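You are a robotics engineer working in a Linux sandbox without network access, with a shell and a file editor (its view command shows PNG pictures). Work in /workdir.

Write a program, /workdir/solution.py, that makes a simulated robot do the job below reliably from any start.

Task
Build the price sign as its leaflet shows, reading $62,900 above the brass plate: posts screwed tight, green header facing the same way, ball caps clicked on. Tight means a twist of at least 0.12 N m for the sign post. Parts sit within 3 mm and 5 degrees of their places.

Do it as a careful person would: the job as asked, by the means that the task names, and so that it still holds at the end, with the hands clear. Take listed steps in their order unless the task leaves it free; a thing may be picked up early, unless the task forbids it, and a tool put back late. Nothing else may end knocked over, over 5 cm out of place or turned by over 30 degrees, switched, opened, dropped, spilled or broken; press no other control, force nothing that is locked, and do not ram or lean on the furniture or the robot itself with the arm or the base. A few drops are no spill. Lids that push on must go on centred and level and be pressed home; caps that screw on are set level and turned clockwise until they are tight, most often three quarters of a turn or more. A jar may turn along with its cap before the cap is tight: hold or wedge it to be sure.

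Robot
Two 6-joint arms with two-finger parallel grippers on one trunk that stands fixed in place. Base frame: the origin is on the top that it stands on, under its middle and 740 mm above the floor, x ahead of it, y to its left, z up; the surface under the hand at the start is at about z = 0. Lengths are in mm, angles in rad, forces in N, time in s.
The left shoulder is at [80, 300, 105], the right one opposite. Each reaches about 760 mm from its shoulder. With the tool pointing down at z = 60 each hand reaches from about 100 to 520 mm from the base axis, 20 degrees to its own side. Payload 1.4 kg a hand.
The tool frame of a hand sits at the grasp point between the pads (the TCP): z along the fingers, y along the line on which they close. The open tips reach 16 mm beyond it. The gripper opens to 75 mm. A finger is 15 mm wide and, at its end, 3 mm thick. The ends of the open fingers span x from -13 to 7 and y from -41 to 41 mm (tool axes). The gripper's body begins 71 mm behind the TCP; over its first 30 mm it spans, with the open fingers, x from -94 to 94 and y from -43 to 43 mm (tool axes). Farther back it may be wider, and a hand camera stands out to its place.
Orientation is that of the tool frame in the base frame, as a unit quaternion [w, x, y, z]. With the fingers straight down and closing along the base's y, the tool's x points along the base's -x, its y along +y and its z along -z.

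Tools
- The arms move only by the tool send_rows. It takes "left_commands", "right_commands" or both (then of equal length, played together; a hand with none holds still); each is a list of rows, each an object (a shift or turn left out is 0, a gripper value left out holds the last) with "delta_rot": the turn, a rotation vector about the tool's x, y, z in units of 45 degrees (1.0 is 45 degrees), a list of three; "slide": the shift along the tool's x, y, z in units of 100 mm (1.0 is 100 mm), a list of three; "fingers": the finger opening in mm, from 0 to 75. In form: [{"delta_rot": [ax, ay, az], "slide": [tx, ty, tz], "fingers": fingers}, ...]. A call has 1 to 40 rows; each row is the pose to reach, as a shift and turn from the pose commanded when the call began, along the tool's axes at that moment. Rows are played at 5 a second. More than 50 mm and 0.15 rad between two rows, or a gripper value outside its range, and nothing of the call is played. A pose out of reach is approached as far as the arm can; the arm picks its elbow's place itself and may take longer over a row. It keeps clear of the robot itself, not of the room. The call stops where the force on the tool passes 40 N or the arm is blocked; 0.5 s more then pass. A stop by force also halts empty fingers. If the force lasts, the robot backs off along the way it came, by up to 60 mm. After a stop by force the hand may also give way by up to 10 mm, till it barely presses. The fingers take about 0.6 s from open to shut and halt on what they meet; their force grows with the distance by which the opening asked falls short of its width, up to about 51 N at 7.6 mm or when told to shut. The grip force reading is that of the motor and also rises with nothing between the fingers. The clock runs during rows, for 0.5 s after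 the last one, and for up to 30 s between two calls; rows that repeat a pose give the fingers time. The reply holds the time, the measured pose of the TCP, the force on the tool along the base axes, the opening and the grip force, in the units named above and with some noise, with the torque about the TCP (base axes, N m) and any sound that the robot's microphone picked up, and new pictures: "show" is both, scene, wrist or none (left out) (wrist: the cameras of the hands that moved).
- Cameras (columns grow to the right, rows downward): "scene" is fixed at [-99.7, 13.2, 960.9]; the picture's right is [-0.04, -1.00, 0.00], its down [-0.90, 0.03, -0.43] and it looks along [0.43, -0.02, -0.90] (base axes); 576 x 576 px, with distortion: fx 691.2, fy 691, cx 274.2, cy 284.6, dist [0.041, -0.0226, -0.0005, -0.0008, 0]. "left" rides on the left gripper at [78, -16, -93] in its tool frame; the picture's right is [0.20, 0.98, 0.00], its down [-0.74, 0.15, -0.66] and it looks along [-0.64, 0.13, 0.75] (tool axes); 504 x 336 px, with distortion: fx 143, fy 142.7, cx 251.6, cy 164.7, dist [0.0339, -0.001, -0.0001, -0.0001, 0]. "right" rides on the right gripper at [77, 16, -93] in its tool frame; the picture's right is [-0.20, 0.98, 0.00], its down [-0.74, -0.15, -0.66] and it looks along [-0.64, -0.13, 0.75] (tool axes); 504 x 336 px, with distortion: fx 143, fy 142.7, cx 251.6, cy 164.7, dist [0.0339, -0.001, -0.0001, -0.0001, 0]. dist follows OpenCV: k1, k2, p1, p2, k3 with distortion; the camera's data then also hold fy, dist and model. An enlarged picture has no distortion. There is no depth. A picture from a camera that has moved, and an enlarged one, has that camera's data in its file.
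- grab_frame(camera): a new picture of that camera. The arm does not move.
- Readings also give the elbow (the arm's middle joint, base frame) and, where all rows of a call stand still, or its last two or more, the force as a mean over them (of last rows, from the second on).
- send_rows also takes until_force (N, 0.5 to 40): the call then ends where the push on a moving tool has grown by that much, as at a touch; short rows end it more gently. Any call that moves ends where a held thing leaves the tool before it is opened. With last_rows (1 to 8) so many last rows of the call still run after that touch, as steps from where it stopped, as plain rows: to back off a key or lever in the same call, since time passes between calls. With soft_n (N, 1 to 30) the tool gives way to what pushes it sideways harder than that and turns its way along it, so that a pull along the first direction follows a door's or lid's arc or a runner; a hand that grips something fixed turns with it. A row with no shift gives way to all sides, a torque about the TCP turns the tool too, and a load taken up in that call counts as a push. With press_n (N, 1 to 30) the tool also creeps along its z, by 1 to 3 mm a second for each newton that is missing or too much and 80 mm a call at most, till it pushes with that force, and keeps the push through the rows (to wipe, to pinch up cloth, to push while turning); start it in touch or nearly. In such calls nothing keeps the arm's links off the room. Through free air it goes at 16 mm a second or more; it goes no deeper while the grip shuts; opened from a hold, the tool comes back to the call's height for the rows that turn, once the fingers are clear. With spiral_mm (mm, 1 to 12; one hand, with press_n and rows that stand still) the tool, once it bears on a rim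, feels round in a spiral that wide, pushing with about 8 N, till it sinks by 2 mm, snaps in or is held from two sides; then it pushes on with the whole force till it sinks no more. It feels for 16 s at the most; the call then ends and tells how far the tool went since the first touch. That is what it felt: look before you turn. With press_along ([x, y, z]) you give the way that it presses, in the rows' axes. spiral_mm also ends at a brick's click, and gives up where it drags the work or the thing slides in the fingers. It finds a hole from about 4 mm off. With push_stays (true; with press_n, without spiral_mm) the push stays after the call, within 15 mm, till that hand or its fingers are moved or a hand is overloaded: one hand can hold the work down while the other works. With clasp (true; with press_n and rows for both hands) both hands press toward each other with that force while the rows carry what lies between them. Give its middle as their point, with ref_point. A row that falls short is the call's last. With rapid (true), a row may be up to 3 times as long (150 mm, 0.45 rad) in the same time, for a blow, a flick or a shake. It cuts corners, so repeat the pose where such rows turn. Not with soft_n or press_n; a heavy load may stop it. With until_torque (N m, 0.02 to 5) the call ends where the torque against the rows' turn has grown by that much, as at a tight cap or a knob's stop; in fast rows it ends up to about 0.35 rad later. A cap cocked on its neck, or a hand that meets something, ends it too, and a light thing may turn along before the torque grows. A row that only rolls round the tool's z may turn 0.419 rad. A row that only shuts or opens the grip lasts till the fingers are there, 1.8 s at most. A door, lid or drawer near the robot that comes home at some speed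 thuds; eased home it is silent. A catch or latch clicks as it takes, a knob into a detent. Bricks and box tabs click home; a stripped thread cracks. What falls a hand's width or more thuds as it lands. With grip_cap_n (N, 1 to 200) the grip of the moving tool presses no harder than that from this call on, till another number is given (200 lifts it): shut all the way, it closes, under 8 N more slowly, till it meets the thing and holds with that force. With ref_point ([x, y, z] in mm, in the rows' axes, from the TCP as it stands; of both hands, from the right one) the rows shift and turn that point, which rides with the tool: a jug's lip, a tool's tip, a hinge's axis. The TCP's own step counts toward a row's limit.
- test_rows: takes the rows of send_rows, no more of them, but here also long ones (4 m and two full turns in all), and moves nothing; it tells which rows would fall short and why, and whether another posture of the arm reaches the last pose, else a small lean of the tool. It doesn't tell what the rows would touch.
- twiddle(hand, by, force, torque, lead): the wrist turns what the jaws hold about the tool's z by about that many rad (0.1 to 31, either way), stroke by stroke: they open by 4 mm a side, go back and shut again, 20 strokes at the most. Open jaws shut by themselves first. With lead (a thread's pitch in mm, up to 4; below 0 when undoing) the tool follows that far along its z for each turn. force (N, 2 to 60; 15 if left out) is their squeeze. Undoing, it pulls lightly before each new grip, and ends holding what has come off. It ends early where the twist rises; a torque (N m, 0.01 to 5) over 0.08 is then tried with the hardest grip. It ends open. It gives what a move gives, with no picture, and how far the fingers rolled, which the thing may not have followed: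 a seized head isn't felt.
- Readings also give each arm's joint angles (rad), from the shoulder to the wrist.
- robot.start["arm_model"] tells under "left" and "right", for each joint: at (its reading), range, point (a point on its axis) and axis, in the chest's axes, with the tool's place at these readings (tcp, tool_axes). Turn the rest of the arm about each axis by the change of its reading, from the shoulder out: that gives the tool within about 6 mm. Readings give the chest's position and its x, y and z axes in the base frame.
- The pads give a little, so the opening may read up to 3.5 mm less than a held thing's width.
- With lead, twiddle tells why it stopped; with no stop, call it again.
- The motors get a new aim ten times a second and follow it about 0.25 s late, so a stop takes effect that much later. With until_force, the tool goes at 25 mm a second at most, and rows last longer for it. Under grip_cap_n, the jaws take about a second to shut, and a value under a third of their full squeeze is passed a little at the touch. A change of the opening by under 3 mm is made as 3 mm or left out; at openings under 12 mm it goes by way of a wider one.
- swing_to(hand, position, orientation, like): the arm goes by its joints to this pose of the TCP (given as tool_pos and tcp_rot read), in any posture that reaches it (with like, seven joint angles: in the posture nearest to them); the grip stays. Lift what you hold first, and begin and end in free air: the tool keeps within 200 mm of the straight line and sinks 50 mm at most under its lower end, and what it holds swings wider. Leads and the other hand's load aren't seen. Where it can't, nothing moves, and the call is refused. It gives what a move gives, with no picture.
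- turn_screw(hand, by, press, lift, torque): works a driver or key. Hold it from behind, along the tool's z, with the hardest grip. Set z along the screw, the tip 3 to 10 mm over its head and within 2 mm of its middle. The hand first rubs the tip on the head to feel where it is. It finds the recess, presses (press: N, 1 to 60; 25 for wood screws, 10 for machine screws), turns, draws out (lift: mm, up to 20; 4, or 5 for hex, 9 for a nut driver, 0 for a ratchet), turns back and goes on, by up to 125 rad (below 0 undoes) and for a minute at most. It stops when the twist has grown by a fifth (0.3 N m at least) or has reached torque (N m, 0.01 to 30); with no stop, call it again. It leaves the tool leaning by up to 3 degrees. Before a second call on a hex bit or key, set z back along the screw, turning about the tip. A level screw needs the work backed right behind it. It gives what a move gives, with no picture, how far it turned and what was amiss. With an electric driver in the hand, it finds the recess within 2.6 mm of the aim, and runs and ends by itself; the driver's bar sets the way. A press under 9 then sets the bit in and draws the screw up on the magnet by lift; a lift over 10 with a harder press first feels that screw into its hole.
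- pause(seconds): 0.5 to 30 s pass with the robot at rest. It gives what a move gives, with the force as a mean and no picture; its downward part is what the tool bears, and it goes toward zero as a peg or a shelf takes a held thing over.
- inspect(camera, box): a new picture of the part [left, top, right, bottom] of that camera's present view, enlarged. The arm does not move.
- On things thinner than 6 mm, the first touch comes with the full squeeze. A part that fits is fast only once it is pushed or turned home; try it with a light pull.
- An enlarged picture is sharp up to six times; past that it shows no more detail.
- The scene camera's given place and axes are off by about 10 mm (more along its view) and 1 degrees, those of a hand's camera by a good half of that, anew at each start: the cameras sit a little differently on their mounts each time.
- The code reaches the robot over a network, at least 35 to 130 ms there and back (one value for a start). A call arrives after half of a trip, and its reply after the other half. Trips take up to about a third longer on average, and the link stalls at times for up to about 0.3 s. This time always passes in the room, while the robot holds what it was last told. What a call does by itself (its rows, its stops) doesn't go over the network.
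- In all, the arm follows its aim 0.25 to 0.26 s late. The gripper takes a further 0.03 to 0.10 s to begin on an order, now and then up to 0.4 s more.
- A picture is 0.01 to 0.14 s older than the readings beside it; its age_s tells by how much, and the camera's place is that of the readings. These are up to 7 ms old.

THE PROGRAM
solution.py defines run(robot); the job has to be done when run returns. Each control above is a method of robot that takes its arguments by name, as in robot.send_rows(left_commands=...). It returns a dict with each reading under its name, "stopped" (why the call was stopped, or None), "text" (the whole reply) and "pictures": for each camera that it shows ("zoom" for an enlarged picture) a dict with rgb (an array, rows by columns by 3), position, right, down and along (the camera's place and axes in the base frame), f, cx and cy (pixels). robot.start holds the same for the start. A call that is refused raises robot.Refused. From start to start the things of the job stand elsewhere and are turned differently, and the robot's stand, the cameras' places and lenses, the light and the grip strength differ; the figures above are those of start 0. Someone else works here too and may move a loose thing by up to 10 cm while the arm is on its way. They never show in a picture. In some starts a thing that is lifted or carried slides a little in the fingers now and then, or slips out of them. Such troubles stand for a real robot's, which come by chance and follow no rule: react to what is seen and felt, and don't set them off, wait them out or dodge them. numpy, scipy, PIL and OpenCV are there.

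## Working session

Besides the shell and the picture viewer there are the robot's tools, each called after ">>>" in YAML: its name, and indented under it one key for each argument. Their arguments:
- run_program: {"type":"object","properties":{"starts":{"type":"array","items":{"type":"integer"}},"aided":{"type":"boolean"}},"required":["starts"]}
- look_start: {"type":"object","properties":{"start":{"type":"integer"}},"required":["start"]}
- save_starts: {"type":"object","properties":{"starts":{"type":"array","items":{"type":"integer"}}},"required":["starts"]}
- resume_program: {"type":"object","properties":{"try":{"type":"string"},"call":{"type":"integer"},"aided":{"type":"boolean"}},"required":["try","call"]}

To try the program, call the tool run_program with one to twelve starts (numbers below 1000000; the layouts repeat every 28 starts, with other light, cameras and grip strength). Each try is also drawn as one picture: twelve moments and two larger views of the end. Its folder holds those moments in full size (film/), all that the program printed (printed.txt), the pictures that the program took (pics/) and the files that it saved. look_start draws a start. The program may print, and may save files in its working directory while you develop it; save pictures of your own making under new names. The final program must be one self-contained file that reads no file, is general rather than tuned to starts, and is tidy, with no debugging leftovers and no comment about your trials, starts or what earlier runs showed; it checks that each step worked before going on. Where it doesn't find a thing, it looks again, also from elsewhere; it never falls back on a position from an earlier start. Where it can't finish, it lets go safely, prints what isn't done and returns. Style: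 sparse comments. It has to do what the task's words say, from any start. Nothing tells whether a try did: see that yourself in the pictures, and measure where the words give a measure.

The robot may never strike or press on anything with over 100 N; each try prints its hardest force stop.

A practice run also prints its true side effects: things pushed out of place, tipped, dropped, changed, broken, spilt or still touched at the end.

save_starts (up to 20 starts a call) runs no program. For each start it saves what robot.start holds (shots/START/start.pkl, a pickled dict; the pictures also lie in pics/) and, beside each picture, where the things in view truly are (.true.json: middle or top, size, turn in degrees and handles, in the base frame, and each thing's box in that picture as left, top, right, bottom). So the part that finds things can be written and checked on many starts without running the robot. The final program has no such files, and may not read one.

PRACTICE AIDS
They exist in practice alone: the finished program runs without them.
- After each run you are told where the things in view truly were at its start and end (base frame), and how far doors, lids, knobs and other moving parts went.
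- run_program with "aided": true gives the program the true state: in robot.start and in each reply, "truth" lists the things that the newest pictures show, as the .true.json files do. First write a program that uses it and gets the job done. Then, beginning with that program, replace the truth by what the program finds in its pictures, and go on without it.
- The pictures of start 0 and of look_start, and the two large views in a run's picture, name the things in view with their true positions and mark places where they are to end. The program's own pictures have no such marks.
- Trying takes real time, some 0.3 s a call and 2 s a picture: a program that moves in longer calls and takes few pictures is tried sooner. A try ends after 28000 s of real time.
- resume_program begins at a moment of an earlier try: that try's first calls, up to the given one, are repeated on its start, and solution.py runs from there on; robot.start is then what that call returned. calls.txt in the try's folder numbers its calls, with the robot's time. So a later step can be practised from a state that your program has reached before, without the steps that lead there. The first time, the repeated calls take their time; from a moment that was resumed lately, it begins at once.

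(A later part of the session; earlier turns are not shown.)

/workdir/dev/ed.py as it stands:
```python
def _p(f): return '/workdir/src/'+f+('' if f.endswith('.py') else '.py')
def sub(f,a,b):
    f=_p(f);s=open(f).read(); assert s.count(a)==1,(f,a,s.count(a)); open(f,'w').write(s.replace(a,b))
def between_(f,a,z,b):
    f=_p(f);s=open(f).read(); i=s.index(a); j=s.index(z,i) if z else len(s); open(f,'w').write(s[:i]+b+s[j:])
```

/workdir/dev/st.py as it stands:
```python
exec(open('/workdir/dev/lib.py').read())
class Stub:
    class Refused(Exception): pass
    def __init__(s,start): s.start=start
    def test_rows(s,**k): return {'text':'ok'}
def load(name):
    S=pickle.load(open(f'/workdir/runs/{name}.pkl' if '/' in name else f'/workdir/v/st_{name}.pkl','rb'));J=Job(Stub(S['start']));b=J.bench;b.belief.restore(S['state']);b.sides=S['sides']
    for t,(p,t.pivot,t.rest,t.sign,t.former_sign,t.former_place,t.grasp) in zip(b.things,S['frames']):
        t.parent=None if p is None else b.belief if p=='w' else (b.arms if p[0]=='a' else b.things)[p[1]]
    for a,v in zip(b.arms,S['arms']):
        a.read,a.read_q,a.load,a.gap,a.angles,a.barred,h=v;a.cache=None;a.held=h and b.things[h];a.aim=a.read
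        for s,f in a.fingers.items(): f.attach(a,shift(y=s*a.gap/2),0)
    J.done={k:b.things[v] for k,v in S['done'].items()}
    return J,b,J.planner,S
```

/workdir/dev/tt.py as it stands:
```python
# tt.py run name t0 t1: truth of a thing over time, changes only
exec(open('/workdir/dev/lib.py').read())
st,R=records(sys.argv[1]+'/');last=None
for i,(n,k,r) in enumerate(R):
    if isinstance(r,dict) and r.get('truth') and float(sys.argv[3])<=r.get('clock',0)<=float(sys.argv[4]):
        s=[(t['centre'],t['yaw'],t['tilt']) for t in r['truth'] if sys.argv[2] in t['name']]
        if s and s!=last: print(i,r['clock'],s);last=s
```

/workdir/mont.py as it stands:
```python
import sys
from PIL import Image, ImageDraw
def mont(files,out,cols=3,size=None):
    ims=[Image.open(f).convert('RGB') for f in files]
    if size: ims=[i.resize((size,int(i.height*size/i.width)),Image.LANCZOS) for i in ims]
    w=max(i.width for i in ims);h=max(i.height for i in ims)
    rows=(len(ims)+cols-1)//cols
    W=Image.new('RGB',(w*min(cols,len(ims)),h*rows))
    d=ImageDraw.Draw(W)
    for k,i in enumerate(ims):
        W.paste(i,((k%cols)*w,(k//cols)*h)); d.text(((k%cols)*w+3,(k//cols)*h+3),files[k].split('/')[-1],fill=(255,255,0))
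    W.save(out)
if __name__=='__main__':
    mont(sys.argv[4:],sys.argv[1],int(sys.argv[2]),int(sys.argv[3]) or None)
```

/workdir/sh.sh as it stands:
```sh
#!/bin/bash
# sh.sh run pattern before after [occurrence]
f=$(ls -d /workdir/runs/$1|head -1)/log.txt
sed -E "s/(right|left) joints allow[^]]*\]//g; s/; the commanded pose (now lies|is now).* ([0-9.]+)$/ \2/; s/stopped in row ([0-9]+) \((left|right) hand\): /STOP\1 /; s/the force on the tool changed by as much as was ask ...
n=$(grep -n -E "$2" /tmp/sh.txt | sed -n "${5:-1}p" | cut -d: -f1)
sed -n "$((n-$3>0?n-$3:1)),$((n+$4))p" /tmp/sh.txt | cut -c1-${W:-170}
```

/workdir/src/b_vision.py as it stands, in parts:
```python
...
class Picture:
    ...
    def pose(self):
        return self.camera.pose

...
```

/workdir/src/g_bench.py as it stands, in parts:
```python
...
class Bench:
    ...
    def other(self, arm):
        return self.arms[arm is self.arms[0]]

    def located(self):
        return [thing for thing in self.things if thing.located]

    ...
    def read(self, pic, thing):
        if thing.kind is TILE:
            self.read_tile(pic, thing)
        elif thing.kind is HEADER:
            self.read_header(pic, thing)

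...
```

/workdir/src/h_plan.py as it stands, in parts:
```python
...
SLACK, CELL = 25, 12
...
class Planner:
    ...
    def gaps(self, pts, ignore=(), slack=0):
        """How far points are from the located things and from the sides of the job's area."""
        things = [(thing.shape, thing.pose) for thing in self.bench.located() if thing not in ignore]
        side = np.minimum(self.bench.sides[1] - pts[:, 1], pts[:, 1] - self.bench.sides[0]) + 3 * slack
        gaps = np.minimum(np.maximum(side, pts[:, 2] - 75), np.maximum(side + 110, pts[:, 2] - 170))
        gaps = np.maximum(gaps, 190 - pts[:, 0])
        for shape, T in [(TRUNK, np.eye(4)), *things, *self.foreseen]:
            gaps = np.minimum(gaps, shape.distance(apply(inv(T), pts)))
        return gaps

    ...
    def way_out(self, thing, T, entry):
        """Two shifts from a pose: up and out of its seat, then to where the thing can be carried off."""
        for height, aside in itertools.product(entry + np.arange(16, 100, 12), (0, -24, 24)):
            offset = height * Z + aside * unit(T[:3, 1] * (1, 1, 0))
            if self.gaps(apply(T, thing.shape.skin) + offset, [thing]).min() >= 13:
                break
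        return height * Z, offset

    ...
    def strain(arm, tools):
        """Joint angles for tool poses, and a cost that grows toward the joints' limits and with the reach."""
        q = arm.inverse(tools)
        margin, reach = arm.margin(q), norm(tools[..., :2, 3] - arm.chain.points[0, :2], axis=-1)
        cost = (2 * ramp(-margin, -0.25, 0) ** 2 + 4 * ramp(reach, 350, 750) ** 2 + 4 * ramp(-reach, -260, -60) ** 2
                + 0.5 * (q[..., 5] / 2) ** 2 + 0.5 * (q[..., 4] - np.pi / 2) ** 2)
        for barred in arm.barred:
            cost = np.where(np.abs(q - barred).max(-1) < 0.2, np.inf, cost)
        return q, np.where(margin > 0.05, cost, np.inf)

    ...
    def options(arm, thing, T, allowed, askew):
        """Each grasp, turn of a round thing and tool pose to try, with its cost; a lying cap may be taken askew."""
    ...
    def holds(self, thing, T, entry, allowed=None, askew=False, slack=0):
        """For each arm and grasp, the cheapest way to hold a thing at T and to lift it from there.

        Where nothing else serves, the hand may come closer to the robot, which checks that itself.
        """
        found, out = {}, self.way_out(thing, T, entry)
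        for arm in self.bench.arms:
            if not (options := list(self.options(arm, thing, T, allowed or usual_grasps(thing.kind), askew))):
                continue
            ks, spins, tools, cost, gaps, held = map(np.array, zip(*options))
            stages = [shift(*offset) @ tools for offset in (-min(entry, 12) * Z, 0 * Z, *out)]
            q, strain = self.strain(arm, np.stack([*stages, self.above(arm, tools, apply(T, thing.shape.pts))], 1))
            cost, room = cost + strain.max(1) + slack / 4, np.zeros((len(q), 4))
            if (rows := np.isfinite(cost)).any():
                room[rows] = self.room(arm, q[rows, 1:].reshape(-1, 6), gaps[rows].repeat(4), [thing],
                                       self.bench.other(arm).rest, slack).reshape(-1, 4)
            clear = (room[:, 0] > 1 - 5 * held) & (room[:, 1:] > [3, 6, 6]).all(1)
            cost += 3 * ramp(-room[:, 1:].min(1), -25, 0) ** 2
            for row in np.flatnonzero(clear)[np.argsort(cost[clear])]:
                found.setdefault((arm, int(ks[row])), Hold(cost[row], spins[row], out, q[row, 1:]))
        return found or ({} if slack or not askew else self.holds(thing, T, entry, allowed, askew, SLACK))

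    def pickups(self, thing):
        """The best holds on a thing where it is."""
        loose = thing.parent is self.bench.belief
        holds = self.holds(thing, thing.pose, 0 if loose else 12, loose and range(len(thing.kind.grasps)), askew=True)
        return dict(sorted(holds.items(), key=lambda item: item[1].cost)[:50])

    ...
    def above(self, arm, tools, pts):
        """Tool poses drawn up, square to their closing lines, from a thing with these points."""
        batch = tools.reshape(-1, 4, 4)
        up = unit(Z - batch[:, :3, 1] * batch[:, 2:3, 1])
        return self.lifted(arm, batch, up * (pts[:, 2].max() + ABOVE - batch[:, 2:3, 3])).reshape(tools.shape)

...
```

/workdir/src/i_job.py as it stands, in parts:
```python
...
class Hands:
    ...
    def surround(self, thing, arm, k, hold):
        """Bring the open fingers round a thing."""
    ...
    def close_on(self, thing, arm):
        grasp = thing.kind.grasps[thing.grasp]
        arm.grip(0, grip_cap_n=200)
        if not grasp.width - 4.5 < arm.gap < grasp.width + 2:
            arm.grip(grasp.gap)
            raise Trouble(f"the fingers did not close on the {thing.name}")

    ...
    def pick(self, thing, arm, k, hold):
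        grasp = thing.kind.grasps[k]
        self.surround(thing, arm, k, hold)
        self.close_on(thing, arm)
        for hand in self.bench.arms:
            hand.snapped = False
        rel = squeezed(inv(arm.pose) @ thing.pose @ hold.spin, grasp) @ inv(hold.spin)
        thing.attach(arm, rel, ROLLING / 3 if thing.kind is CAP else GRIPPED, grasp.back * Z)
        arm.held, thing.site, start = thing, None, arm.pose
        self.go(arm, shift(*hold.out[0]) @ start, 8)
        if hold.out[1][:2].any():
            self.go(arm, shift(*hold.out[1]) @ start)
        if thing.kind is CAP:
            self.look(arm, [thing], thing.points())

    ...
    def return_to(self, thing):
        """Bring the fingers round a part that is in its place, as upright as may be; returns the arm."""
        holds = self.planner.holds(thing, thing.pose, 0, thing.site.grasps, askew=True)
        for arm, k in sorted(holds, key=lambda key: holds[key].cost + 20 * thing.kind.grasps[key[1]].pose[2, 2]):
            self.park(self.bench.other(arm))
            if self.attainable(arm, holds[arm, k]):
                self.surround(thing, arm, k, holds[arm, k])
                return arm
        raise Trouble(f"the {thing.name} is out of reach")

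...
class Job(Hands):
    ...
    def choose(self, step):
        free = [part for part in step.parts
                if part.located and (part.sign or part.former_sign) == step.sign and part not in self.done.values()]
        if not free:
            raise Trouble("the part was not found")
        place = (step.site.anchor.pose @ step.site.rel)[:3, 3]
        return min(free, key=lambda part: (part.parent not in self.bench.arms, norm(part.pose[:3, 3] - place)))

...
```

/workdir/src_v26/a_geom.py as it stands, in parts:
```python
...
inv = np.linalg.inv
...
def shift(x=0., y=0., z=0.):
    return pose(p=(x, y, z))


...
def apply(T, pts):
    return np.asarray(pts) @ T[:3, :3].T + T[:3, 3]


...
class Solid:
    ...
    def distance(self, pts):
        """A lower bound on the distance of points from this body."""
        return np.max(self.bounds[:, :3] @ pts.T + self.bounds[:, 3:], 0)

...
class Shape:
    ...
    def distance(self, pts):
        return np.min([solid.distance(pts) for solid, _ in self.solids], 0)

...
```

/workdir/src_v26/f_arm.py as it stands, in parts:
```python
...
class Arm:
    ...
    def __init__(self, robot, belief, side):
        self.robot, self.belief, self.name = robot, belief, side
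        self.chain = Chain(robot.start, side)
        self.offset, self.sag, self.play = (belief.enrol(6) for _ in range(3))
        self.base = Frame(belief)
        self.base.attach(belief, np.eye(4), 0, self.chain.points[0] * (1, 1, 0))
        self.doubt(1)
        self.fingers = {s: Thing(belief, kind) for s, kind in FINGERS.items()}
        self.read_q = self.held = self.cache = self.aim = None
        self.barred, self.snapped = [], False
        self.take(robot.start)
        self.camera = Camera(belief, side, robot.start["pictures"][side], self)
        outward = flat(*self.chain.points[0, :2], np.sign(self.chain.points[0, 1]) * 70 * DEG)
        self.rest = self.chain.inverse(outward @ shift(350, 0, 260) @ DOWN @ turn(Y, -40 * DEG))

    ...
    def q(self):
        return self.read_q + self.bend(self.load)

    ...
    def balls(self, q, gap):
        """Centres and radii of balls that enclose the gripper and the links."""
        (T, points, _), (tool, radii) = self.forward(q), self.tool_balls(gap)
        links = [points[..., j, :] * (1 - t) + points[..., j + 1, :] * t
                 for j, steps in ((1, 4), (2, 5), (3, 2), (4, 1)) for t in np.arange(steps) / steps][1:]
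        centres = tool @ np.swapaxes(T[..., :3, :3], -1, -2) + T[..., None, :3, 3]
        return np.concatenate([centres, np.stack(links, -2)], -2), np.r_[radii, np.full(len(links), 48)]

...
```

>>> run_program:
  starts: [170,175,177,185]
  aided: true

```text
start 170: the program crashed; ended at 90 s after 65 calls; force stops 0; side effects: none; picture: runs/026_start170/film.png
truly, at the start (base frame, mm): sign plinth middle [239.0, 18.0, 19.0], turned -98.0 degrees; zero tile middle [354.0, 169.0, 38.0], turned -89.0 degrees; nine tile middle [355.0, 117.0, 38.0], turned -89.0 degrees; dollar tile middle [357.0, 13.0, 38.0], turned -89.0 degrees; two tile middle [358.0, -39.0, 38.0], turned -89.0 degrees; zero tile middle [359.0, -91.0, 38.0], turned -89.0 degrees; six tile middle [360.0, -195.0, 38.0], turned -89.0 degrees; sign header middle [449.0, 58.0, 40.0], turned -90.0 degrees; sign post middle [223.0, 240.0, 47.0], turned -114.0 degrees; sign post middle [353.0, -306.0, 47.0], turned -65.0 degrees; ball cap middle [482.0, 341.0, 12.0], turned -4.0 degrees; ball cap middle [235.0, -221.0, 12.0], turned -139.0 degrees; three tile middle [359.0, -143.0, 38.0], turned -89.0 degrees; light bulb middle [420.0, 462.0, 38.0], turned -90.0 degrees; light bulb middle [420.0, 510.0, 38.0], turned -90.0 degrees; bulb block middle [420.0, 510.0, 9.0], turned -90.0 degrees
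truly, at the end (base frame, mm): sign plinth middle [239.0, 18.0, 19.0], turned -98.0 degrees; zero tile middle [354.0, 169.0, 38.0], turned -89.0 degrees; nine tile middle [355.0, 117.0, 38.0], turned -89.0 degrees; dollar tile middle [357.0, 13.0, 38.0], turned -89.0 degrees; two tile middle [358.0, -39.0, 38.0], turned -89.0 degrees; zero tile middle [359.0, -91.0, 38.0], turned -89.0 degrees; six tile middle [360.0, -195.0, 38.0], turned -89.0 degrees; sign header middle [449.0, 58.0, 40.0], turned -90.0 degrees; sign post middle [223.0, 240.0, 47.0], turned -114.0 degrees; sign post middle [353.0, -306.0, 47.0], turned -65.0 degrees; ball cap middle [482.0, 341.0, 12.0], turned -4.0 degrees; ball cap middle [282.0, -181.0, 12.0], turned -69.0 degrees; three tile middle [359.0, -143.0, 38.0], turned -89.0 degrees; tile rack middle [358.0, -13.0, 8.0], turned -89.0 degrees; lamp pan middle [305.0, 710.0, 15.0], turned -90.0 degrees; reflector middle [285.0, 485.0, 20.0], turned -90.0 degrees
Traceback (most recent call last):
  File "solution.py", line 2523, in run
    job.prepare()
    ~~~~~~~~~~~^^
  File "solution.py", line 2361, in prepare
    self.make_room(cap)
    ~~~~~~~~~~~~~~^^^^^
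  File "solution.py", line 2293, in make_room
    self.bring(cap, plan[1], self.lower)
    ~~~~~~~~~~^^^^^^^^^^^^^^^^^^^^^^^^^^
  File "solution.py", line 2122, in bring
    self.put(arm, stop, hold, fit if stop is site else self.lower)
    ~~~~~~~~^^^^^^^^^^^^^^^^^^^^^^^^^^^^^^^^^^^^^^^^^^^^^^^^^^^^^^
  File "solution.py", line 2046, in put
    reply = self.travel(arm, arm.inverse(landing.tool(*hold.out[1])), show="wrist")
  File "solution.py", line 2519, in travel2
    return travel(arm, goal, *a, **k)
  File "solution.py", line 1850, in travel
    raise Trouble(f"the {arm.name} arm was stopped: {reply['stopped']}")
<run_path>.Trouble: the right arm was stopped: forced drop

start 175: the program ran to its end; ended at 1653 s after 1433 calls; force stops 0; side effects: none; picture: runs/026_start175/film.png
truly, at the start (base frame, mm): sign plinth middle [233.0, -5.0, 19.0], turned -86.0 degrees; zero tile middle [342.0, 165.0, 38.0], turned -88.0 degrees; nine tile middle [344.0, 113.0, 38.0], turned -88.0 degrees; dollar tile middle [348.0, 9.0, 38.0], turned -88.0 degrees; two tile middle [349.0, -43.0, 38.0], turned -88.0 degrees; zero tile middle [351.0, -95.0, 38.0], turned -88.0 degrees; six tile middle [355.0, -198.0, 38.0], turned -88.0 degrees; sign header middle [428.0, -29.0, 40.0], turned -90.0 degrees; sign post middle [260.0, 276.0, 47.0], turned -59.0 degrees; sign post middle [419.0, -241.0, 47.0], turned -101.0 degrees; ball cap middle [101.0, 75.0, 12.0], turned -91.0 degrees; ball cap middle [407.0, -299.0, 12.0], turned 150.0 degrees; three tile middle [353.0, -147.0, 38.0], turned -88.0 degrees; light bulb middle [420.0, 462.0, 38.0], turned -90.0 degrees; light bulb middle [420.0, 510.0, 38.0], turned -90.0 degrees; bulb block middle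 [420.0, 510.0, 9.0], turned -90.0 degrees
truly, at the end (base frame, mm): sign plinth middle [235.0, -6.0, 19.0], turned -86.0 degrees; zero tile middle [243.0, -124.0, 45.0], turned -86.0 degrees; nine tile middle [236.0, -30.0, 45.0], turned -86.0 degrees; dollar tile middle [225.0, 111.0, 45.0], turned -86.0 degrees; two tile middle [233.0, 17.0, 45.0], turned -86.0 degrees; zero tile middle [239.0, -77.0, 45.0], turned -86.0 degrees; six tile middle [229.0, 64.0, 45.0], turned -86.0 degrees; sign header middle [235.0, -6.0, 136.0], turned -86.0 degrees; sign post middle [223.0, 155.0, 73.0], turned -100.0 degrees; sign post middle [247.0, -168.0, 73.0], turned 74.0 degrees; ball cap middle [223.0, 155.0, 127.0], turned -88.0 degrees; ball cap middle [247.0, -168.0, 127.0], turned 4.0 degrees; reflector middle [285.0, 485.0, 20.0], turned -90.0 degrees; light bulb middle [420.0, 462.0, 38.0], turned -90.0 degrees; bulb block middle [420.0, 510.0, 9.0], turned -90.0 degrees
tile 3 ok 1
tile 4 ok 1
tile 5 ok 1
right post ok 1
header ok 1
left cap ok 1
right cap ok 1

start 177: the program crashed; ended at 105 s after 70 calls; force stops 0; side effects: none; picture: runs/026_start177/film.png
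truly, at the start (base frame, mm): sign plinth middle [231.0, 18.0, 19.0], turned 83.0 degrees; zero tile middle [332.0, 212.0, 38.0], turned -90.0 degrees; nine tile middle [332.0, 160.0, 38.0], turned -90.0 degrees; dollar tile middle [333.0, 56.0, 38.0], turned -90.0 degrees; two tile middle [333.0, 4.0, 38.0], turned -90.0 degrees; zero tile middle [333.0, -48.0, 38.0], turned -90.0 degrees; six tile middle [334.0, -152.0, 38.0], turned -90.0 degrees; sign header middle [438.0, -42.0, 40.0], turned -82.0 degrees; sign post middle [274.0, 268.0, 47.0], turned -118.0 degrees; sign post middle [325.0, -246.0, 47.0], turned -79.0 degrees; ball cap middle [438.0, 234.0, 12.0], turned -72.0 degrees; ball cap middle [241.0, -242.0, 12.0], turned -59.0 degrees; light bulb middle [420.0, 462.0, 38.0], turned -90.0 degrees; five tile middle [332.0, 108.0, 38.0], turned -90.0 degrees; three tile middle [334.0, -100.0, 38.0], turned -90.0 degrees; light bulb middle [420.0, 510.0, 38.0], turned -90.0 degrees
truly, at the end (base frame, mm): sign plinth middle [231.0, 18.0, 19.0], turned 83.0 degrees; zero tile middle [332.0, 212.0, 38.0], turned -90.0 degrees; nine tile middle [332.0, 160.0, 38.0], turned -90.0 degrees; dollar tile middle [333.0, 56.0, 38.0], turned -90.0 degrees; two tile middle [333.0, 4.0, 38.0], turned -90.0 degrees; zero tile middle [333.0, -48.0, 38.0], turned -90.0 degrees; six tile middle [334.0, -152.0, 38.0], turned -90.0 degrees; sign header middle [438.0, -42.0, 40.0], turned -82.0 degrees; sign post middle [274.0, 268.0, 47.0], turned -118.0 degrees; sign post middle [325.0, -246.0, 47.0], turned -79.0 degrees; ball cap middle [438.0, 234.0, 12.0], turned -72.0 degrees; ball cap middle [234.0, -245.0, 12.0], turned -141.0 degrees; three tile middle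 [334.0, -100.0, 38.0], turned -90.0 degrees; lamp pan middle [305.0, 710.0, 15.0], turned -90.0 degrees; tile rack middle [334.0, 30.0, 8.0], turned -90.0 degrees; reflector middle [285.0, 485.0, 20.0], turned -90.0 degrees
Traceback (most recent call last):
  File "solution.py", line 2523, in run
    job.prepare()
    ~~~~~~~~~~~^^
  File "solution.py", line 2361, in prepare
    self.make_room(cap)
    ~~~~~~~~~~~~~~^^^^^
  File "solution.py", line 2293, in make_room
    self.bring(cap, plan[1], self.lower)
    ~~~~~~~~~~^^^^^^^^^^^^^^^^^^^^^^^^^^
  File "solution.py", line 2122, in bring
    self.put(arm, stop, hold, fit if stop is site else self.lower)
    ~~~~~~~~^^^^^^^^^^^^^^^^^^^^^^^^^^^^^^^^^^^^^^^^^^^^^^^^^^^^^^
  File "solution.py", line 2046, in put
    reply = self.travel(arm, arm.inverse(landing.tool(*hold.out[1])), show="wrist")
  File "solution.py", line 2519, in travel2
    return travel(arm, goal, *a, **k)
  File "solution.py", line 1850, in travel
    raise Trouble(f"the {arm.name} arm was stopped: {reply['stopped']}")
<run_path>.Trouble: the right arm was stopped: forced drop

start 185: the program ran to its end; ended at 1363 s after 1055 calls; force stops 0; side effects: none; picture: runs/026_start185/film.png
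truly, at the start (base frame, mm): sign plinth middle [253.0, 124.0, 19.0], turned -99.0 degrees; zero tile middle [368.0, 207.0, 38.0], turned -92.0 degrees; nine tile middle [367.0, 155.0, 38.0], turned -92.0 degrees; dollar tile middle [364.0, 51.0, 38.0], turned -92.0 degrees; two tile middle [362.0, -1.0, 38.0], turned -92.0 degrees; zero tile middle [361.0, -53.0, 38.0], turned -92.0 degrees; six tile middle [358.0, -156.0, 38.0], turned -92.0 degrees; sign header middle [434.0, 16.0, 40.0], turned 88.0 degrees; sign post middle [354.0, 313.0, 47.0], turned -61.0 degrees; sign post middle [293.0, -185.0, 47.0], turned -92.0 degrees; ball cap middle [473.0, 310.0, 12.0], turned -165.0 degrees; ball cap middle [341.0, -270.0, 12.0], turned 17.0 degrees; light bulb middle [420.0, 462.0, 38.0], turned -90.0 degrees; five tile middle [365.0, 103.0, 38.0], turned -92.0 degrees; three tile middle [359.0, -104.0, 38.0], turned -92.0 degrees; light bulb middle [420.0, 510.0, 38.0], turned -90.0 degrees
truly, at the end (base frame, mm): sign plinth middle [252.0, 124.0, 19.0], turned -99.0 degrees; zero tile middle [235.0, 8.0, 45.0], turned -99.0 degrees; dollar tile middle [269.0, 240.0, 45.0], turned -98.0 degrees; zero tile middle [242.0, 54.0, 45.0], turned -99.0 degrees; sign header middle [434.0, 16.0, 40.0], turned 88.0 degrees; sign post middle [288.0, 317.0, 11.0], turned -102.0 degrees; sign post middle [293.0, -185.0, 47.0], turned -92.0 degrees; ball cap middle [473.0, 310.0, 12.0], turned -165.0 degrees; ball cap middle [343.0, -274.0, 12.0], turned -53.0 degrees; lamp pan middle [305.0, 710.0, 15.0], turned -90.0 degrees; reflector middle [285.0, 485.0, 20.0], turned -90.0 degrees; light bulb middle [420.0, 558.0, 38.0], turned -90.0 degrees; light bulb middle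 [420.0, 510.0, 38.0], turned -90.0 degrees; light bulb middle [420.0, 462.0, 38.0], turned -90.0 degrees; bulb block middle [420.0, 510.0, 9.0], turned -90.0 degrees; stem block middle [460.0, 675.0, 13.0], turned -90.0 degrees
tile 1 ok 1
tile 2 ok 1
  the fingers did not close on the tile
tile 3 ok 2
tile 6 ok 1
  no way was found to bring the post to its place
  no way was found to bring the post to its place
  no way was found to bring the post to its place
left post FAILED
```

```bash
cd /workdir && export OMP_NUM_THREADS=1 OPENBLAS_NUM_THREADS=1; grep -E "^(TROUBLE|STEP|FAILED|PICK|PUT|DROPPED|BARRED|  way)" runs/026_start185/log.txt | cut -c1-110 | head -90 | awk '{printf "%s; ", $0} /^STEP/{print ""}' | cut -c1-900; python3 - <<'EOF'
exec(open('/workdir/dev/st.py').read())
import os
n=max(int(f[2:-4]) for f in os.listdir('/workdir/runs/026_start185') if f.startswith('st'))
J,b,P,S=load(f'026_start185/st{n}')
t=J.choose(J.steps[6]);print([(apply(x.pose,x.shape.centre).round(),x.pose[:3,2].round(2)) for x in b.posts],b.sides)
H=P.pickups(t);print([(a.name[0],k,round(h.cost)) for (a,k),h in H.items()])
print({x.name:round(x.shape.distance(apply(inv(x.pose)@t.pose,t.shape.skin)).min()) for x in b.located() if x is not t}, P.way_out(t,t.pose,0))
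EOF
```

```text
STEP tile 1; 
PICK tile $ left 1 [366.7  52.7   5. ]; PUT tile left [271.8 241.7  12.5]; TROUBLE the left arm was stopped: forced drop #1; DROPPED tile;   way 61 2 relays; 3 worked out; PICK tile None left 595 [315.1 137.5   4. ];   way 46 2 relays; 2 worked out; PUT tile left [ 180. -180.    4.];   way 24 1 relays; 1 worked out; BARRED [array([1.44, 0.29, 2.06, 0.07, 1.83, 0.31])];   way 46 2 relays; 2 worked out; PICK tile None left 45 [ 181.5 -177.4    4. ];   way 38 2 relays; 2 worked out; PUT tile left [ 150. -180.    4.];   way 29 1 relays; 1 worked out; PICK tile None right 27 [ 148.5 -111.3    4. ];   way 17 1 relays; 1 worked out; BARRED [array([ 2.09, -0.24,  2.76,  0.6 ,  2.38, -1.58]), array([ 2.09, -0.3 ,  2.72,  0.7 ,  2.38, -1.59]), ;   way 18 1 relays; 2 worked out; PUT tile right [120. -30.   0.]; PICK tile $ left 5 [119.4 -34.1   0. ]; PUT tile left [270.9 240.8  12.5]; STEP tile 2; 
PICK tile 6 right 8 [ 358.2 -156.6    5.1]; PUT tile right [263.9 193.9  12.5]; TROUBLE the right arm was stopped: forced drop #2; DROPPED tile;   way 28 1 relays; 1 worked out; PICK tile None right 27 [ 393.7 -237.4    5.7];   way 18 1 relays; 2 worked out; PUT tile right [ 150. -120.    0.]; PICK tile 6 left 1 [ 152.2 -119.3    0. ]; PUT tile left [263.6 193.9  12.5]; STEP tile 3; 
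PICK tile 2 left 1 [363.4  -0.7   5.1]; PUT tile left [256.5 147.6  12.5]; TROUBLE the left arm was stopped: forced drop #3; DROPPED tile;   way 35 2 relays; 2 worked out; PICK tile None left 17 [316.2  41.5  21. ]; TROUBLE the fingers did not close on the tile #4;   way 49 2 relays; 2 worked out; BARRED [array([ 1.2 , -0.53,  2.78,  0.17,  1.3 , -0.27]), array([ 1.2 , -0.57,  2.73,  0.26,  1.3 , -0.27]), ;   way 24 1 relays; 2 worked out; PICK tile None left 43 [316.8  79.8   1.5];   way 15 1 relays; 1 worked out; PUT tile left [120.  30.   0.]; PICK tile 2 left 0 [118.   28.6   0. ]; PUT tile left [256.4 147.4  12.5]; STEP tile 4; 
PICK tile 9 left 0 [368.4 155.2   5. ]; PUT tile left [249.3 101.1  12.5]; STEP tile 5; 
PICK tile 0 right 6 [361.5 -52.9   5.1]; PUT tile right [242.2  54.8  12.5]; STEP tile 6; 
PICK tile 0 left 0 [370.  207.2   5. ]; PUT tile left [234.7   7.7  12.5]; TROUBLE the left arm was stopped: forced drop #5; DROPPED tile;   way 23 1 relays; 1 worked out; PICK tile None left 46 [305.8 204.9   1.5];   way 16 1 relays; 1 worked out; PUT tile left [120. -90.   0.];   way 52 2 relays; 7 worked out; PICK tile 0 right 115 [117.  -89.5  66. ];   way 37 2 relays; 2 worked out; PUT tile right [ 120. -120.   21.];   way 16 1 relays; 1 worked out; PICK tile 0 right 10 [ 121.  -119.1   21. ];   way 10 1 relays; 1 worked out; PUT tile right [ 358.1 -156.9    5. ]; PICK tile 0 right 5 [ 358.  -156.8    6.5]; PUT tile right [234.8   7.6  12.5]; STEP left post; 
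PICK post None left 0 [355.8 313.6   0. ]; PUT post left [277.1 282.6  26.8]; TROUBLE the left arm was stopped: forced drop #6; DROPPED post; TROUBLE no way was found to bring the post to its place #7; TROUBLE no way was found to bring the post to its place #8; TROUBLE no way was found to bring the post to its place #9; FAILED; 
[(array([ 292., -187.,   46.]), array([0., 0., 1.])), (array([290., 317.,   9.]), array([-0.97,  0.23,  0.04]))] (np.float64(-354.68948027588567), np.float64(398.5032105704041))
[]
{'leaflet': 149, 'plinth': 5, 'rack': 55, 'header': 97, 'post': 472, 'cap': 529, 'tile': 91} (array([ 0.,  0., 16.]), array([ 3.88, 23.68, 16.  ]))
```

```bash
cd /workdir && cat > dev/r2.py <<'EOF'
exec(open('/workdir/dev/st.py').read())
J,b,P,S=load(sys.argv[1]);t=J.choose(next(s for s in J.steps if s.name==sys.argv[2]));T=t.pose;out=P.way_out(t,T,0)
print([(x['centre'],x['tilt']) for x in S['truth'] if t.name in x['name']])
for arm in b.arms:
    o=list(P.options(arm,t,T,range(len(t.kind.grasps)),True));ks,spins,tools,cost,gaps,held=map(np.array,zip(*o))
    stages=[shift(*x)@tools for x in(0*Z,0*Z,*out)];q,s=P.strain(arm,np.stack([*stages,P.above(arm,tools,apply(T,t.shape.pts))],1));ok=np.isfinite(s.max(1))
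    print(arm.name,len(o),ok.sum())
    if ok.any():
        room=P.room(arm,q[ok,1:].reshape(-1,6),gaps[ok].repeat(4),[t],b.other(arm).rest,25).reshape(-1,4)
        for r in np.argsort(-np.minimum(room[:,0]-1,room[:,1:].min(1)-5))[:5]:
            c,rad=arm.balls(q[ok][r,1],gaps[ok][r]);g=np.minimum(P.gaps(c,[t],25),c[:,2])-rad;j=g.argmin()
            print(' ',ks[ok][r],room[r].round(1),'tool z',tools[ok][r][:3,2].round(2),'y',tools[ok][r][:3,1].round(2),'ball',j,c[j].round(),rad[j])
EOF
python3 dev/r2.py 026_start185/st9 "left post"; grep -n "" runs/026_start185/log.txt | grep -A28 "DROPPED post" | grep -E "small|snap" | cut -c1-110
```

```text
[([288.0, 317.0, 11.0], 90), ([293.0, -185.0, 47.0], 0)]
left 62 26
  16 [-0.6 -0.6 15.6  7. ] tool z [-0.29  0.09 -0.95] y [0.23 0.97 0.03] ball 1 [317. 293.   5.] 2.0
  14 [-1.  -0.7 15.5  5.7] tool z [-0.04  0.03 -1.  ] y [0.23 0.97 0.03] ball 6 [318. 291.  19.] 3.5
  54 [-4.6 -0.7 18.3  5. ] tool z [ 0.22 -0.03 -0.98] y [0.23 0.97 0.03] ball 4 [281. 300.  24.] 3.5
  56 [-4.8 -0.6 17.2  5.4] tool z [-0.04  0.03 -1.  ] y [0.23 0.97 0.03] ball 4 [285. 299.  21.] 3.5
  50 [-4.7 -1.4 16.6  6.5] tool z [ 0.66 -0.14 -0.74] y [0.23 0.97 0.03] ball 9 [252. 306.  24.] 5.0
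right 62 0
3043:  snap 372 scene
3044:  snap 373 scene
3050:  snap 374 scene
3053:  snap 375 scene
3056:  snap 376 scene
3058:  snap 377 scene
3060:  snap 378 scene
3062:  snap 379 scene
```

```bash
cd /workdir && python3 - <<'EOF'
exec(open('/workdir/dev/ed.py').read())
sub('h_plan','gaps = np.minimum(gaps, shape.distance(apply(inv(T), pts)))','gaps = np.minimum(gaps, shape.distance(apply(inv(T), pts)) + slack / 6)')
sub('h_plan','''        for barred in arm.barred:
''','''        cost = cost + sum(5 * (np.abs(q - missed).max(-1) < 0.25) for missed in arm.missed)
        for barred in arm.barred:
''')
sub('h_plan','''        Where nothing else serves, the hand may come closer to the robot, which checks that itself.
''','''        With slack, the hand may graze things and come closer to the robot, which checks that itself.
''')
sub('h_plan','''        return found or ({} if slack or not askew else self.holds(thing, T, entry, allowed, askew, SLACK))
''','''        return found
''')
sub('h_plan','''        holds = self.holds(thing, thing.pose, 0 if loose else 12, loose and range(len(thing.kind.grasps)), askew=True)
''','''        place = thing, thing.pose, 0 if loose else 12, loose and range(len(thing.kind.grasps)), True
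        holds = self.holds(*place, SLACK) | self.holds(*place)
''')
sub('f_arm','self.barred, self.snapped = [], False','self.barred, self.missed, self.snapped = [], [], False')
sub('i_job','''        holds = self.planner.holds(thing, thing.pose, 0, thing.site.grasps, askew=True)
''','''        place = thing, thing.pose, 0, thing.site.grasps, True
        holds = self.planner.holds(*place) or self.planner.holds(*place, SLACK)
''')
sub('i_job','''        self.surround(thing, arm, k, hold)
        self.close_on(thing, arm)
        for hand''','''        arm.missed.append(hold.stages[0])
        self.surround(thing, arm, k, hold)
        self.close_on(thing, arm)
        arm.missed.pop()
        for hand''')
EOF
sed -i 's/^    job.prepare()$/    job.prepare()\n    job.travel = travel2/; /^    job.travel = travel2$/d' dev/d1.py; grep -n "job.travel" dev/d1.py; python3 dev/r2.py 026_start185/st9 "left post" | head -4
SKIP="snap| err|saw|glyph" W=150 ./sh.sh 026_start185 "PICK tile None left 17" 22 16
```

```text
33:    travel, dropped = job.travel, set()
45:    job.travel = travel2
[([288.0, 317.0, 11.0], 90), ([293.0, -185.0, 47.0], 0)]
left 62 26
  16 [ 0.9  3.6 16.9 11.2] tool z [-0.29  0.09 -0.95] y [0.23 0.97 0.03] ball 0 [324. 292.   3.] 2.0
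  14 [ 1.8  3.4 17.8  9.9] tool z [-0.04  0.03 -1.  ] y [0.23 0.97 0.03] ball 0 [325. 291.   4.] 2.0
 left 19r at [179.9 629. 259.4] F [1.2 2.1 2.4] gap 75.0 4.6
 right 20r at [ 179. -628. 258.4] F [ 1.2 -1.4 1.7] gap 75.0 9.3
large leaflet 14283 0.65 [497. 34. 0.] -89
large plinth 822 0.13 [262. 166. 0.] 80
large plinth 3 0.0 [ 225. -612. 0.] 113
large rack 1362 0.33 [342. -19. 0.] 88
large rack 834 0.23 [ 320. -206. 0.] 80
large header 2459 0.76 [441. 62. -0.] 88
header text 1.178470724480167
small post 0 1.0 [0.27] [341. -99. 11.] [-1. 0. 0.] True
small post 0 1.0 [0.92] [ 289. -148. 46.] [0. 0. 1.] True
 #11 test_rows left hand would fall short: row 19, 20 (row 19: joint 4 at its end ; short by 11.0 mm and 3.683 rad; another posture of the arm reaches
 left 20r at [148. 506. 391.3] F [-0.5 0.7 -1.7] gap 75.0 19.2
 left 19 rows {show: wrist} at [281. 283.6 222.7] F [-0.5 -1.4 1.3] gap 75.0 23.6
large plinth 3571 0.73 [249. 136. -0.] 80
large rack 1518 0.27 [391. 337. 0.] 75
```

```bash
cd /workdir && cat sh.sh | head -20; L=runs/026_start185/log.txt; n=$(grep -n "PICK tile None left 17" $L | head -1 | cut -d: -f1); sed -n "$((n-40)),$((n+30))p" $L | grep -E "small|snap|saw|PICK|TROU|left [0-9]+ rows" | cut -c1-120 | tail -42; ls runs/026_start185/pics | head -8
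```

```text
#!/bin/bash
# sh.sh run pattern before after [occurrence]
f=$(ls -d /workdir/runs/$1|head -1)/log.txt
sed -E "s/(right|left) joints allow[^]]*\]//g; s/; the commanded pose (now lies|is now).* ([0-9.]+)$/ \2/; s/stopped in row ([0-9]+) \((left|right) hand\): /STOP\1 /; s/the force on the tool changed by as much as was asked/force/; s/ M \[[^]]*\]//; s/ rows \{\}/r/; s/ None / /; s/'//g; s/  +/ /g; s/out of reach, approached as far as the arm can/OOR/; s/\(1 is at the shoulder\)//" $f | grep -vE "^ #[0-9]+ send_rows *$|^ #[0-9]+ send_rows +STOP| route|^ \[\]|^ saw \{[a-z]*: [0-9.]*\}$|every row is in reach${SKIP:+|$SKIP}" > /tmp/sh.txt
n=$(grep -n -E "$2" /tmp/sh.txt | sed -n "${5:-1}p" | cut -d: -f1)
sed -n "$((n-$3>0?n-$3:1)),$((n+$4))p" /tmp/sh.txt | cut -c1-${W:-170}
  left 14 rows {} at [178.3 633.4 261.9] F [0.8 2.4 1.8] M [-0.08 -0.02  0.  ] gap 55.0 None 753.3
  saw {'plinth': 0.66, 'rack': 0.9, 'header': 0.74, 'post': 0.92}
  snap 203 right
  saw {'tile': 0.09, 'plinth': 0.91, 'rack': 0.89}
  saw {'plinth': 0.92, 'rack': 0.89}
  snap 204 right
  saw {'plinth': 0.92, 'rack': 0.89}
  snap 205 right
  saw {'tile': 0.07}
  saw {'tile': 0.15}
  saw {'tile': 0.08}
  saw {'tile': 0.09}
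  snap 206 right
  saw {'finger': 0.87}
  snap 207 right
PICK tile None left 17 [316.2  41.5  21. ]
  left 17 rows {} at [408.  335.2 217.8] F [-1.7 -0.6 -0.3] M [-0.06 -0.01  0.02] gap 30.0 None 776.7
  left 16 rows {'show': 'wrist'} at [316.7  76.4  68.3] F [-1.7  2.7 -0.8] M [-0.02  0.02 -0.02] gap 30.0 None 780.5
  saw {'tile': 0.17, 'plinth': 0.74, 'rack': 0.71, 'header': 0.81, 'post': 0.35, 'cap': 0.23}
  saw {'plinth': 0.74, 'rack': 0.71, 'header': 0.81, 'post': 0.35, 'cap': 0.23}
  saw {'plinth': 0.74, 'rack': 0.7, 'header': 0.8, 'post': 0.35}
  saw {'plinth': 0.75, 'rack': 0.7, 'header': 0.81}
  snap 208 left
  saw {'plinth': 0.74, 'rack': 0.71, 'header': 0.81, 'post': 0.35, 'cap': 0.23}
  saw {'plinth': 0.74, 'rack': 0.7, 'header': 0.8, 'post': 0.35}
  saw {'plinth': 0.75, 'rack': 0.7, 'header': 0.81}
  snap 209 left
  saw {'tile': 0.14}
  saw {'tile': 0.43}
  saw {'tile': 0.48}
  saw {'tile': 0.43}
  snap 210 left
  left 1 rows {} at [317.3  74.7  68.7] F [ 2.8 -3.   0.9] M [-0.01  0.02  0.02] gap 30.0 None 783.3
  saw {'tile': 0.23, 'plinth': 0.66, 'rack': 0.91}
  saw {'plinth': 0.66, 'rack': 0.91}
  snap 211 left
  saw {'plinth': 0.66, 'rack': 0.91}
  snap 212 left
  saw {'tile': 0.23}
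  saw {'tile': 0.19}
000_left.json
000_left.png
000_right.json
000_right.png
000_scene.json
000_scene.png
001_zoom.json
001_zoom.png
```

```bash
cd /workdir && R=runs/026_start185; n=$(grep -n "PICK tile None left 17" $R/log.txt | head -1 | cut -d: -f1); sed -n "$((n-330)),$n p" $R/log.txt | grep -E "^small|snap|DROPP" | cut -c1-100 | sed -n '/DROPP/,$p' | grep -v "snap 1[0-9][0-9] scene" | head -44; python3 dev/tt.py 026_start185 "two tile" 690 800 | head -5; python3 mont.py v/a.png 4 440 $R/pics/000_scene.png $R/s000.jpg $R/s19[2-9].jpg $R/s20[36].jpg 2>&1 | tail -1
```

```text
DROPPED tile
small tile 0 0.75 [0.3] [298. 111.  33.] [0. 0. 1.] True
small tile 1 0.75 [0.56] [299. 105.  30.] [-0.31 -0.05  0.95] True
small tile 0 1.0 [0.34] [316. 104.   4.] [0. 1. 0.] True
small tile 1 1.0 [0.58] [314. 104.   5.] [-0.14  0.98 -0.14] True
small tile 0 0.89 [0.27] [312. 111.  21.] [-1.  0.  0.] True
small tile 1 0.89 [0.27] [312. 111.  21.] [-1.  0.  0.] True
  snap 182 left
small tile 0 0.39 [0.33] [320.  72.   4.] [0. 1. 0.] True
small tile 1 0.39 [0.4] [325.  72.   4.] [-0.01  0.99  0.1 ] True
small tile 0 1.0 [0.48] [311.  71.  21.] [-1.  0.  0.] True
small tile 1 1.0 [0.56] [309.  71.  22.] [-1.    0.06 -0.  ] True
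  snap 183 left
  snap 184 left
  snap 185 left
small tile 0 0.74 [0.23, 0.04] [297. 109.  33.] [0. 0. 1.] True
small tile 1 0.74 [0.48, 0.09] [297. 105.  33.] [-0.32 -0.06  0.95] True
small tile 0 1.0 [0.46, 0.0] [303. 115.  29.] [-0.9   0.32 -0.31] True
small tile 1 1.0 [0.44, 0.1] [303. 116.  30.] [-0.88  0.32 -0.35] True
small tile 0 0.89 [0.22, 0.05] [312. 108.  21.] [-1.  0.  0.] True
small tile 1 0.89 [0.31, 0.07] [312. 108.  21.] [-1.  0.  0.] True
small tile 0 1.0 [0.21, 0.36] [306.  68.  36.] [-0.72  0.48 -0.5 ] True
small tile 1 1.0 [0.13, 0.4] [306.  68.  36.] [-0.72  0.48 -0.5 ] True
small tile 0 0.63 [0.09, 0.19] [334.  88.  21.] [-1.  0.  0.] True
small tile 1 0.63 [0.17, 0.18] [334.  88.  21.] [-1.  0.  0.] True
small tile 0 1 [0.07, 0.5] [315.  71.  21.] [-1.  0.  0.] True
small tile 1 1 [0.09, 0.56] [336.  70.  -2.] [-1.    0.02  0.02] True
  snap 187 left
  snap 188 left
  snap 189 left
  snap 190 left
  snap 191 left
  snap 192 left
  snap 193 right
  snap 194 right
  snap 195 right
  snap 196 right
  snap 197 right
  snap 198 left
  snap 199 left
  snap 200 left
  snap 201 left
  snap 202 left
  snap 203 right
512 692.2 [([293.0, 84.0, 33.0], -96.0, 0)]
554 780.5 [([286.0, 85.0, 32.0], -99.0, 18)]
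555 783.3 [([298.0, 83.0, 21.0], -99.0, 54)]
561 790.3 [([294.0, 84.0, 23.0], -99.0, 49)]
563 793.0 [([293.0, 84.0, 24.0], -99.0, 48)]
```

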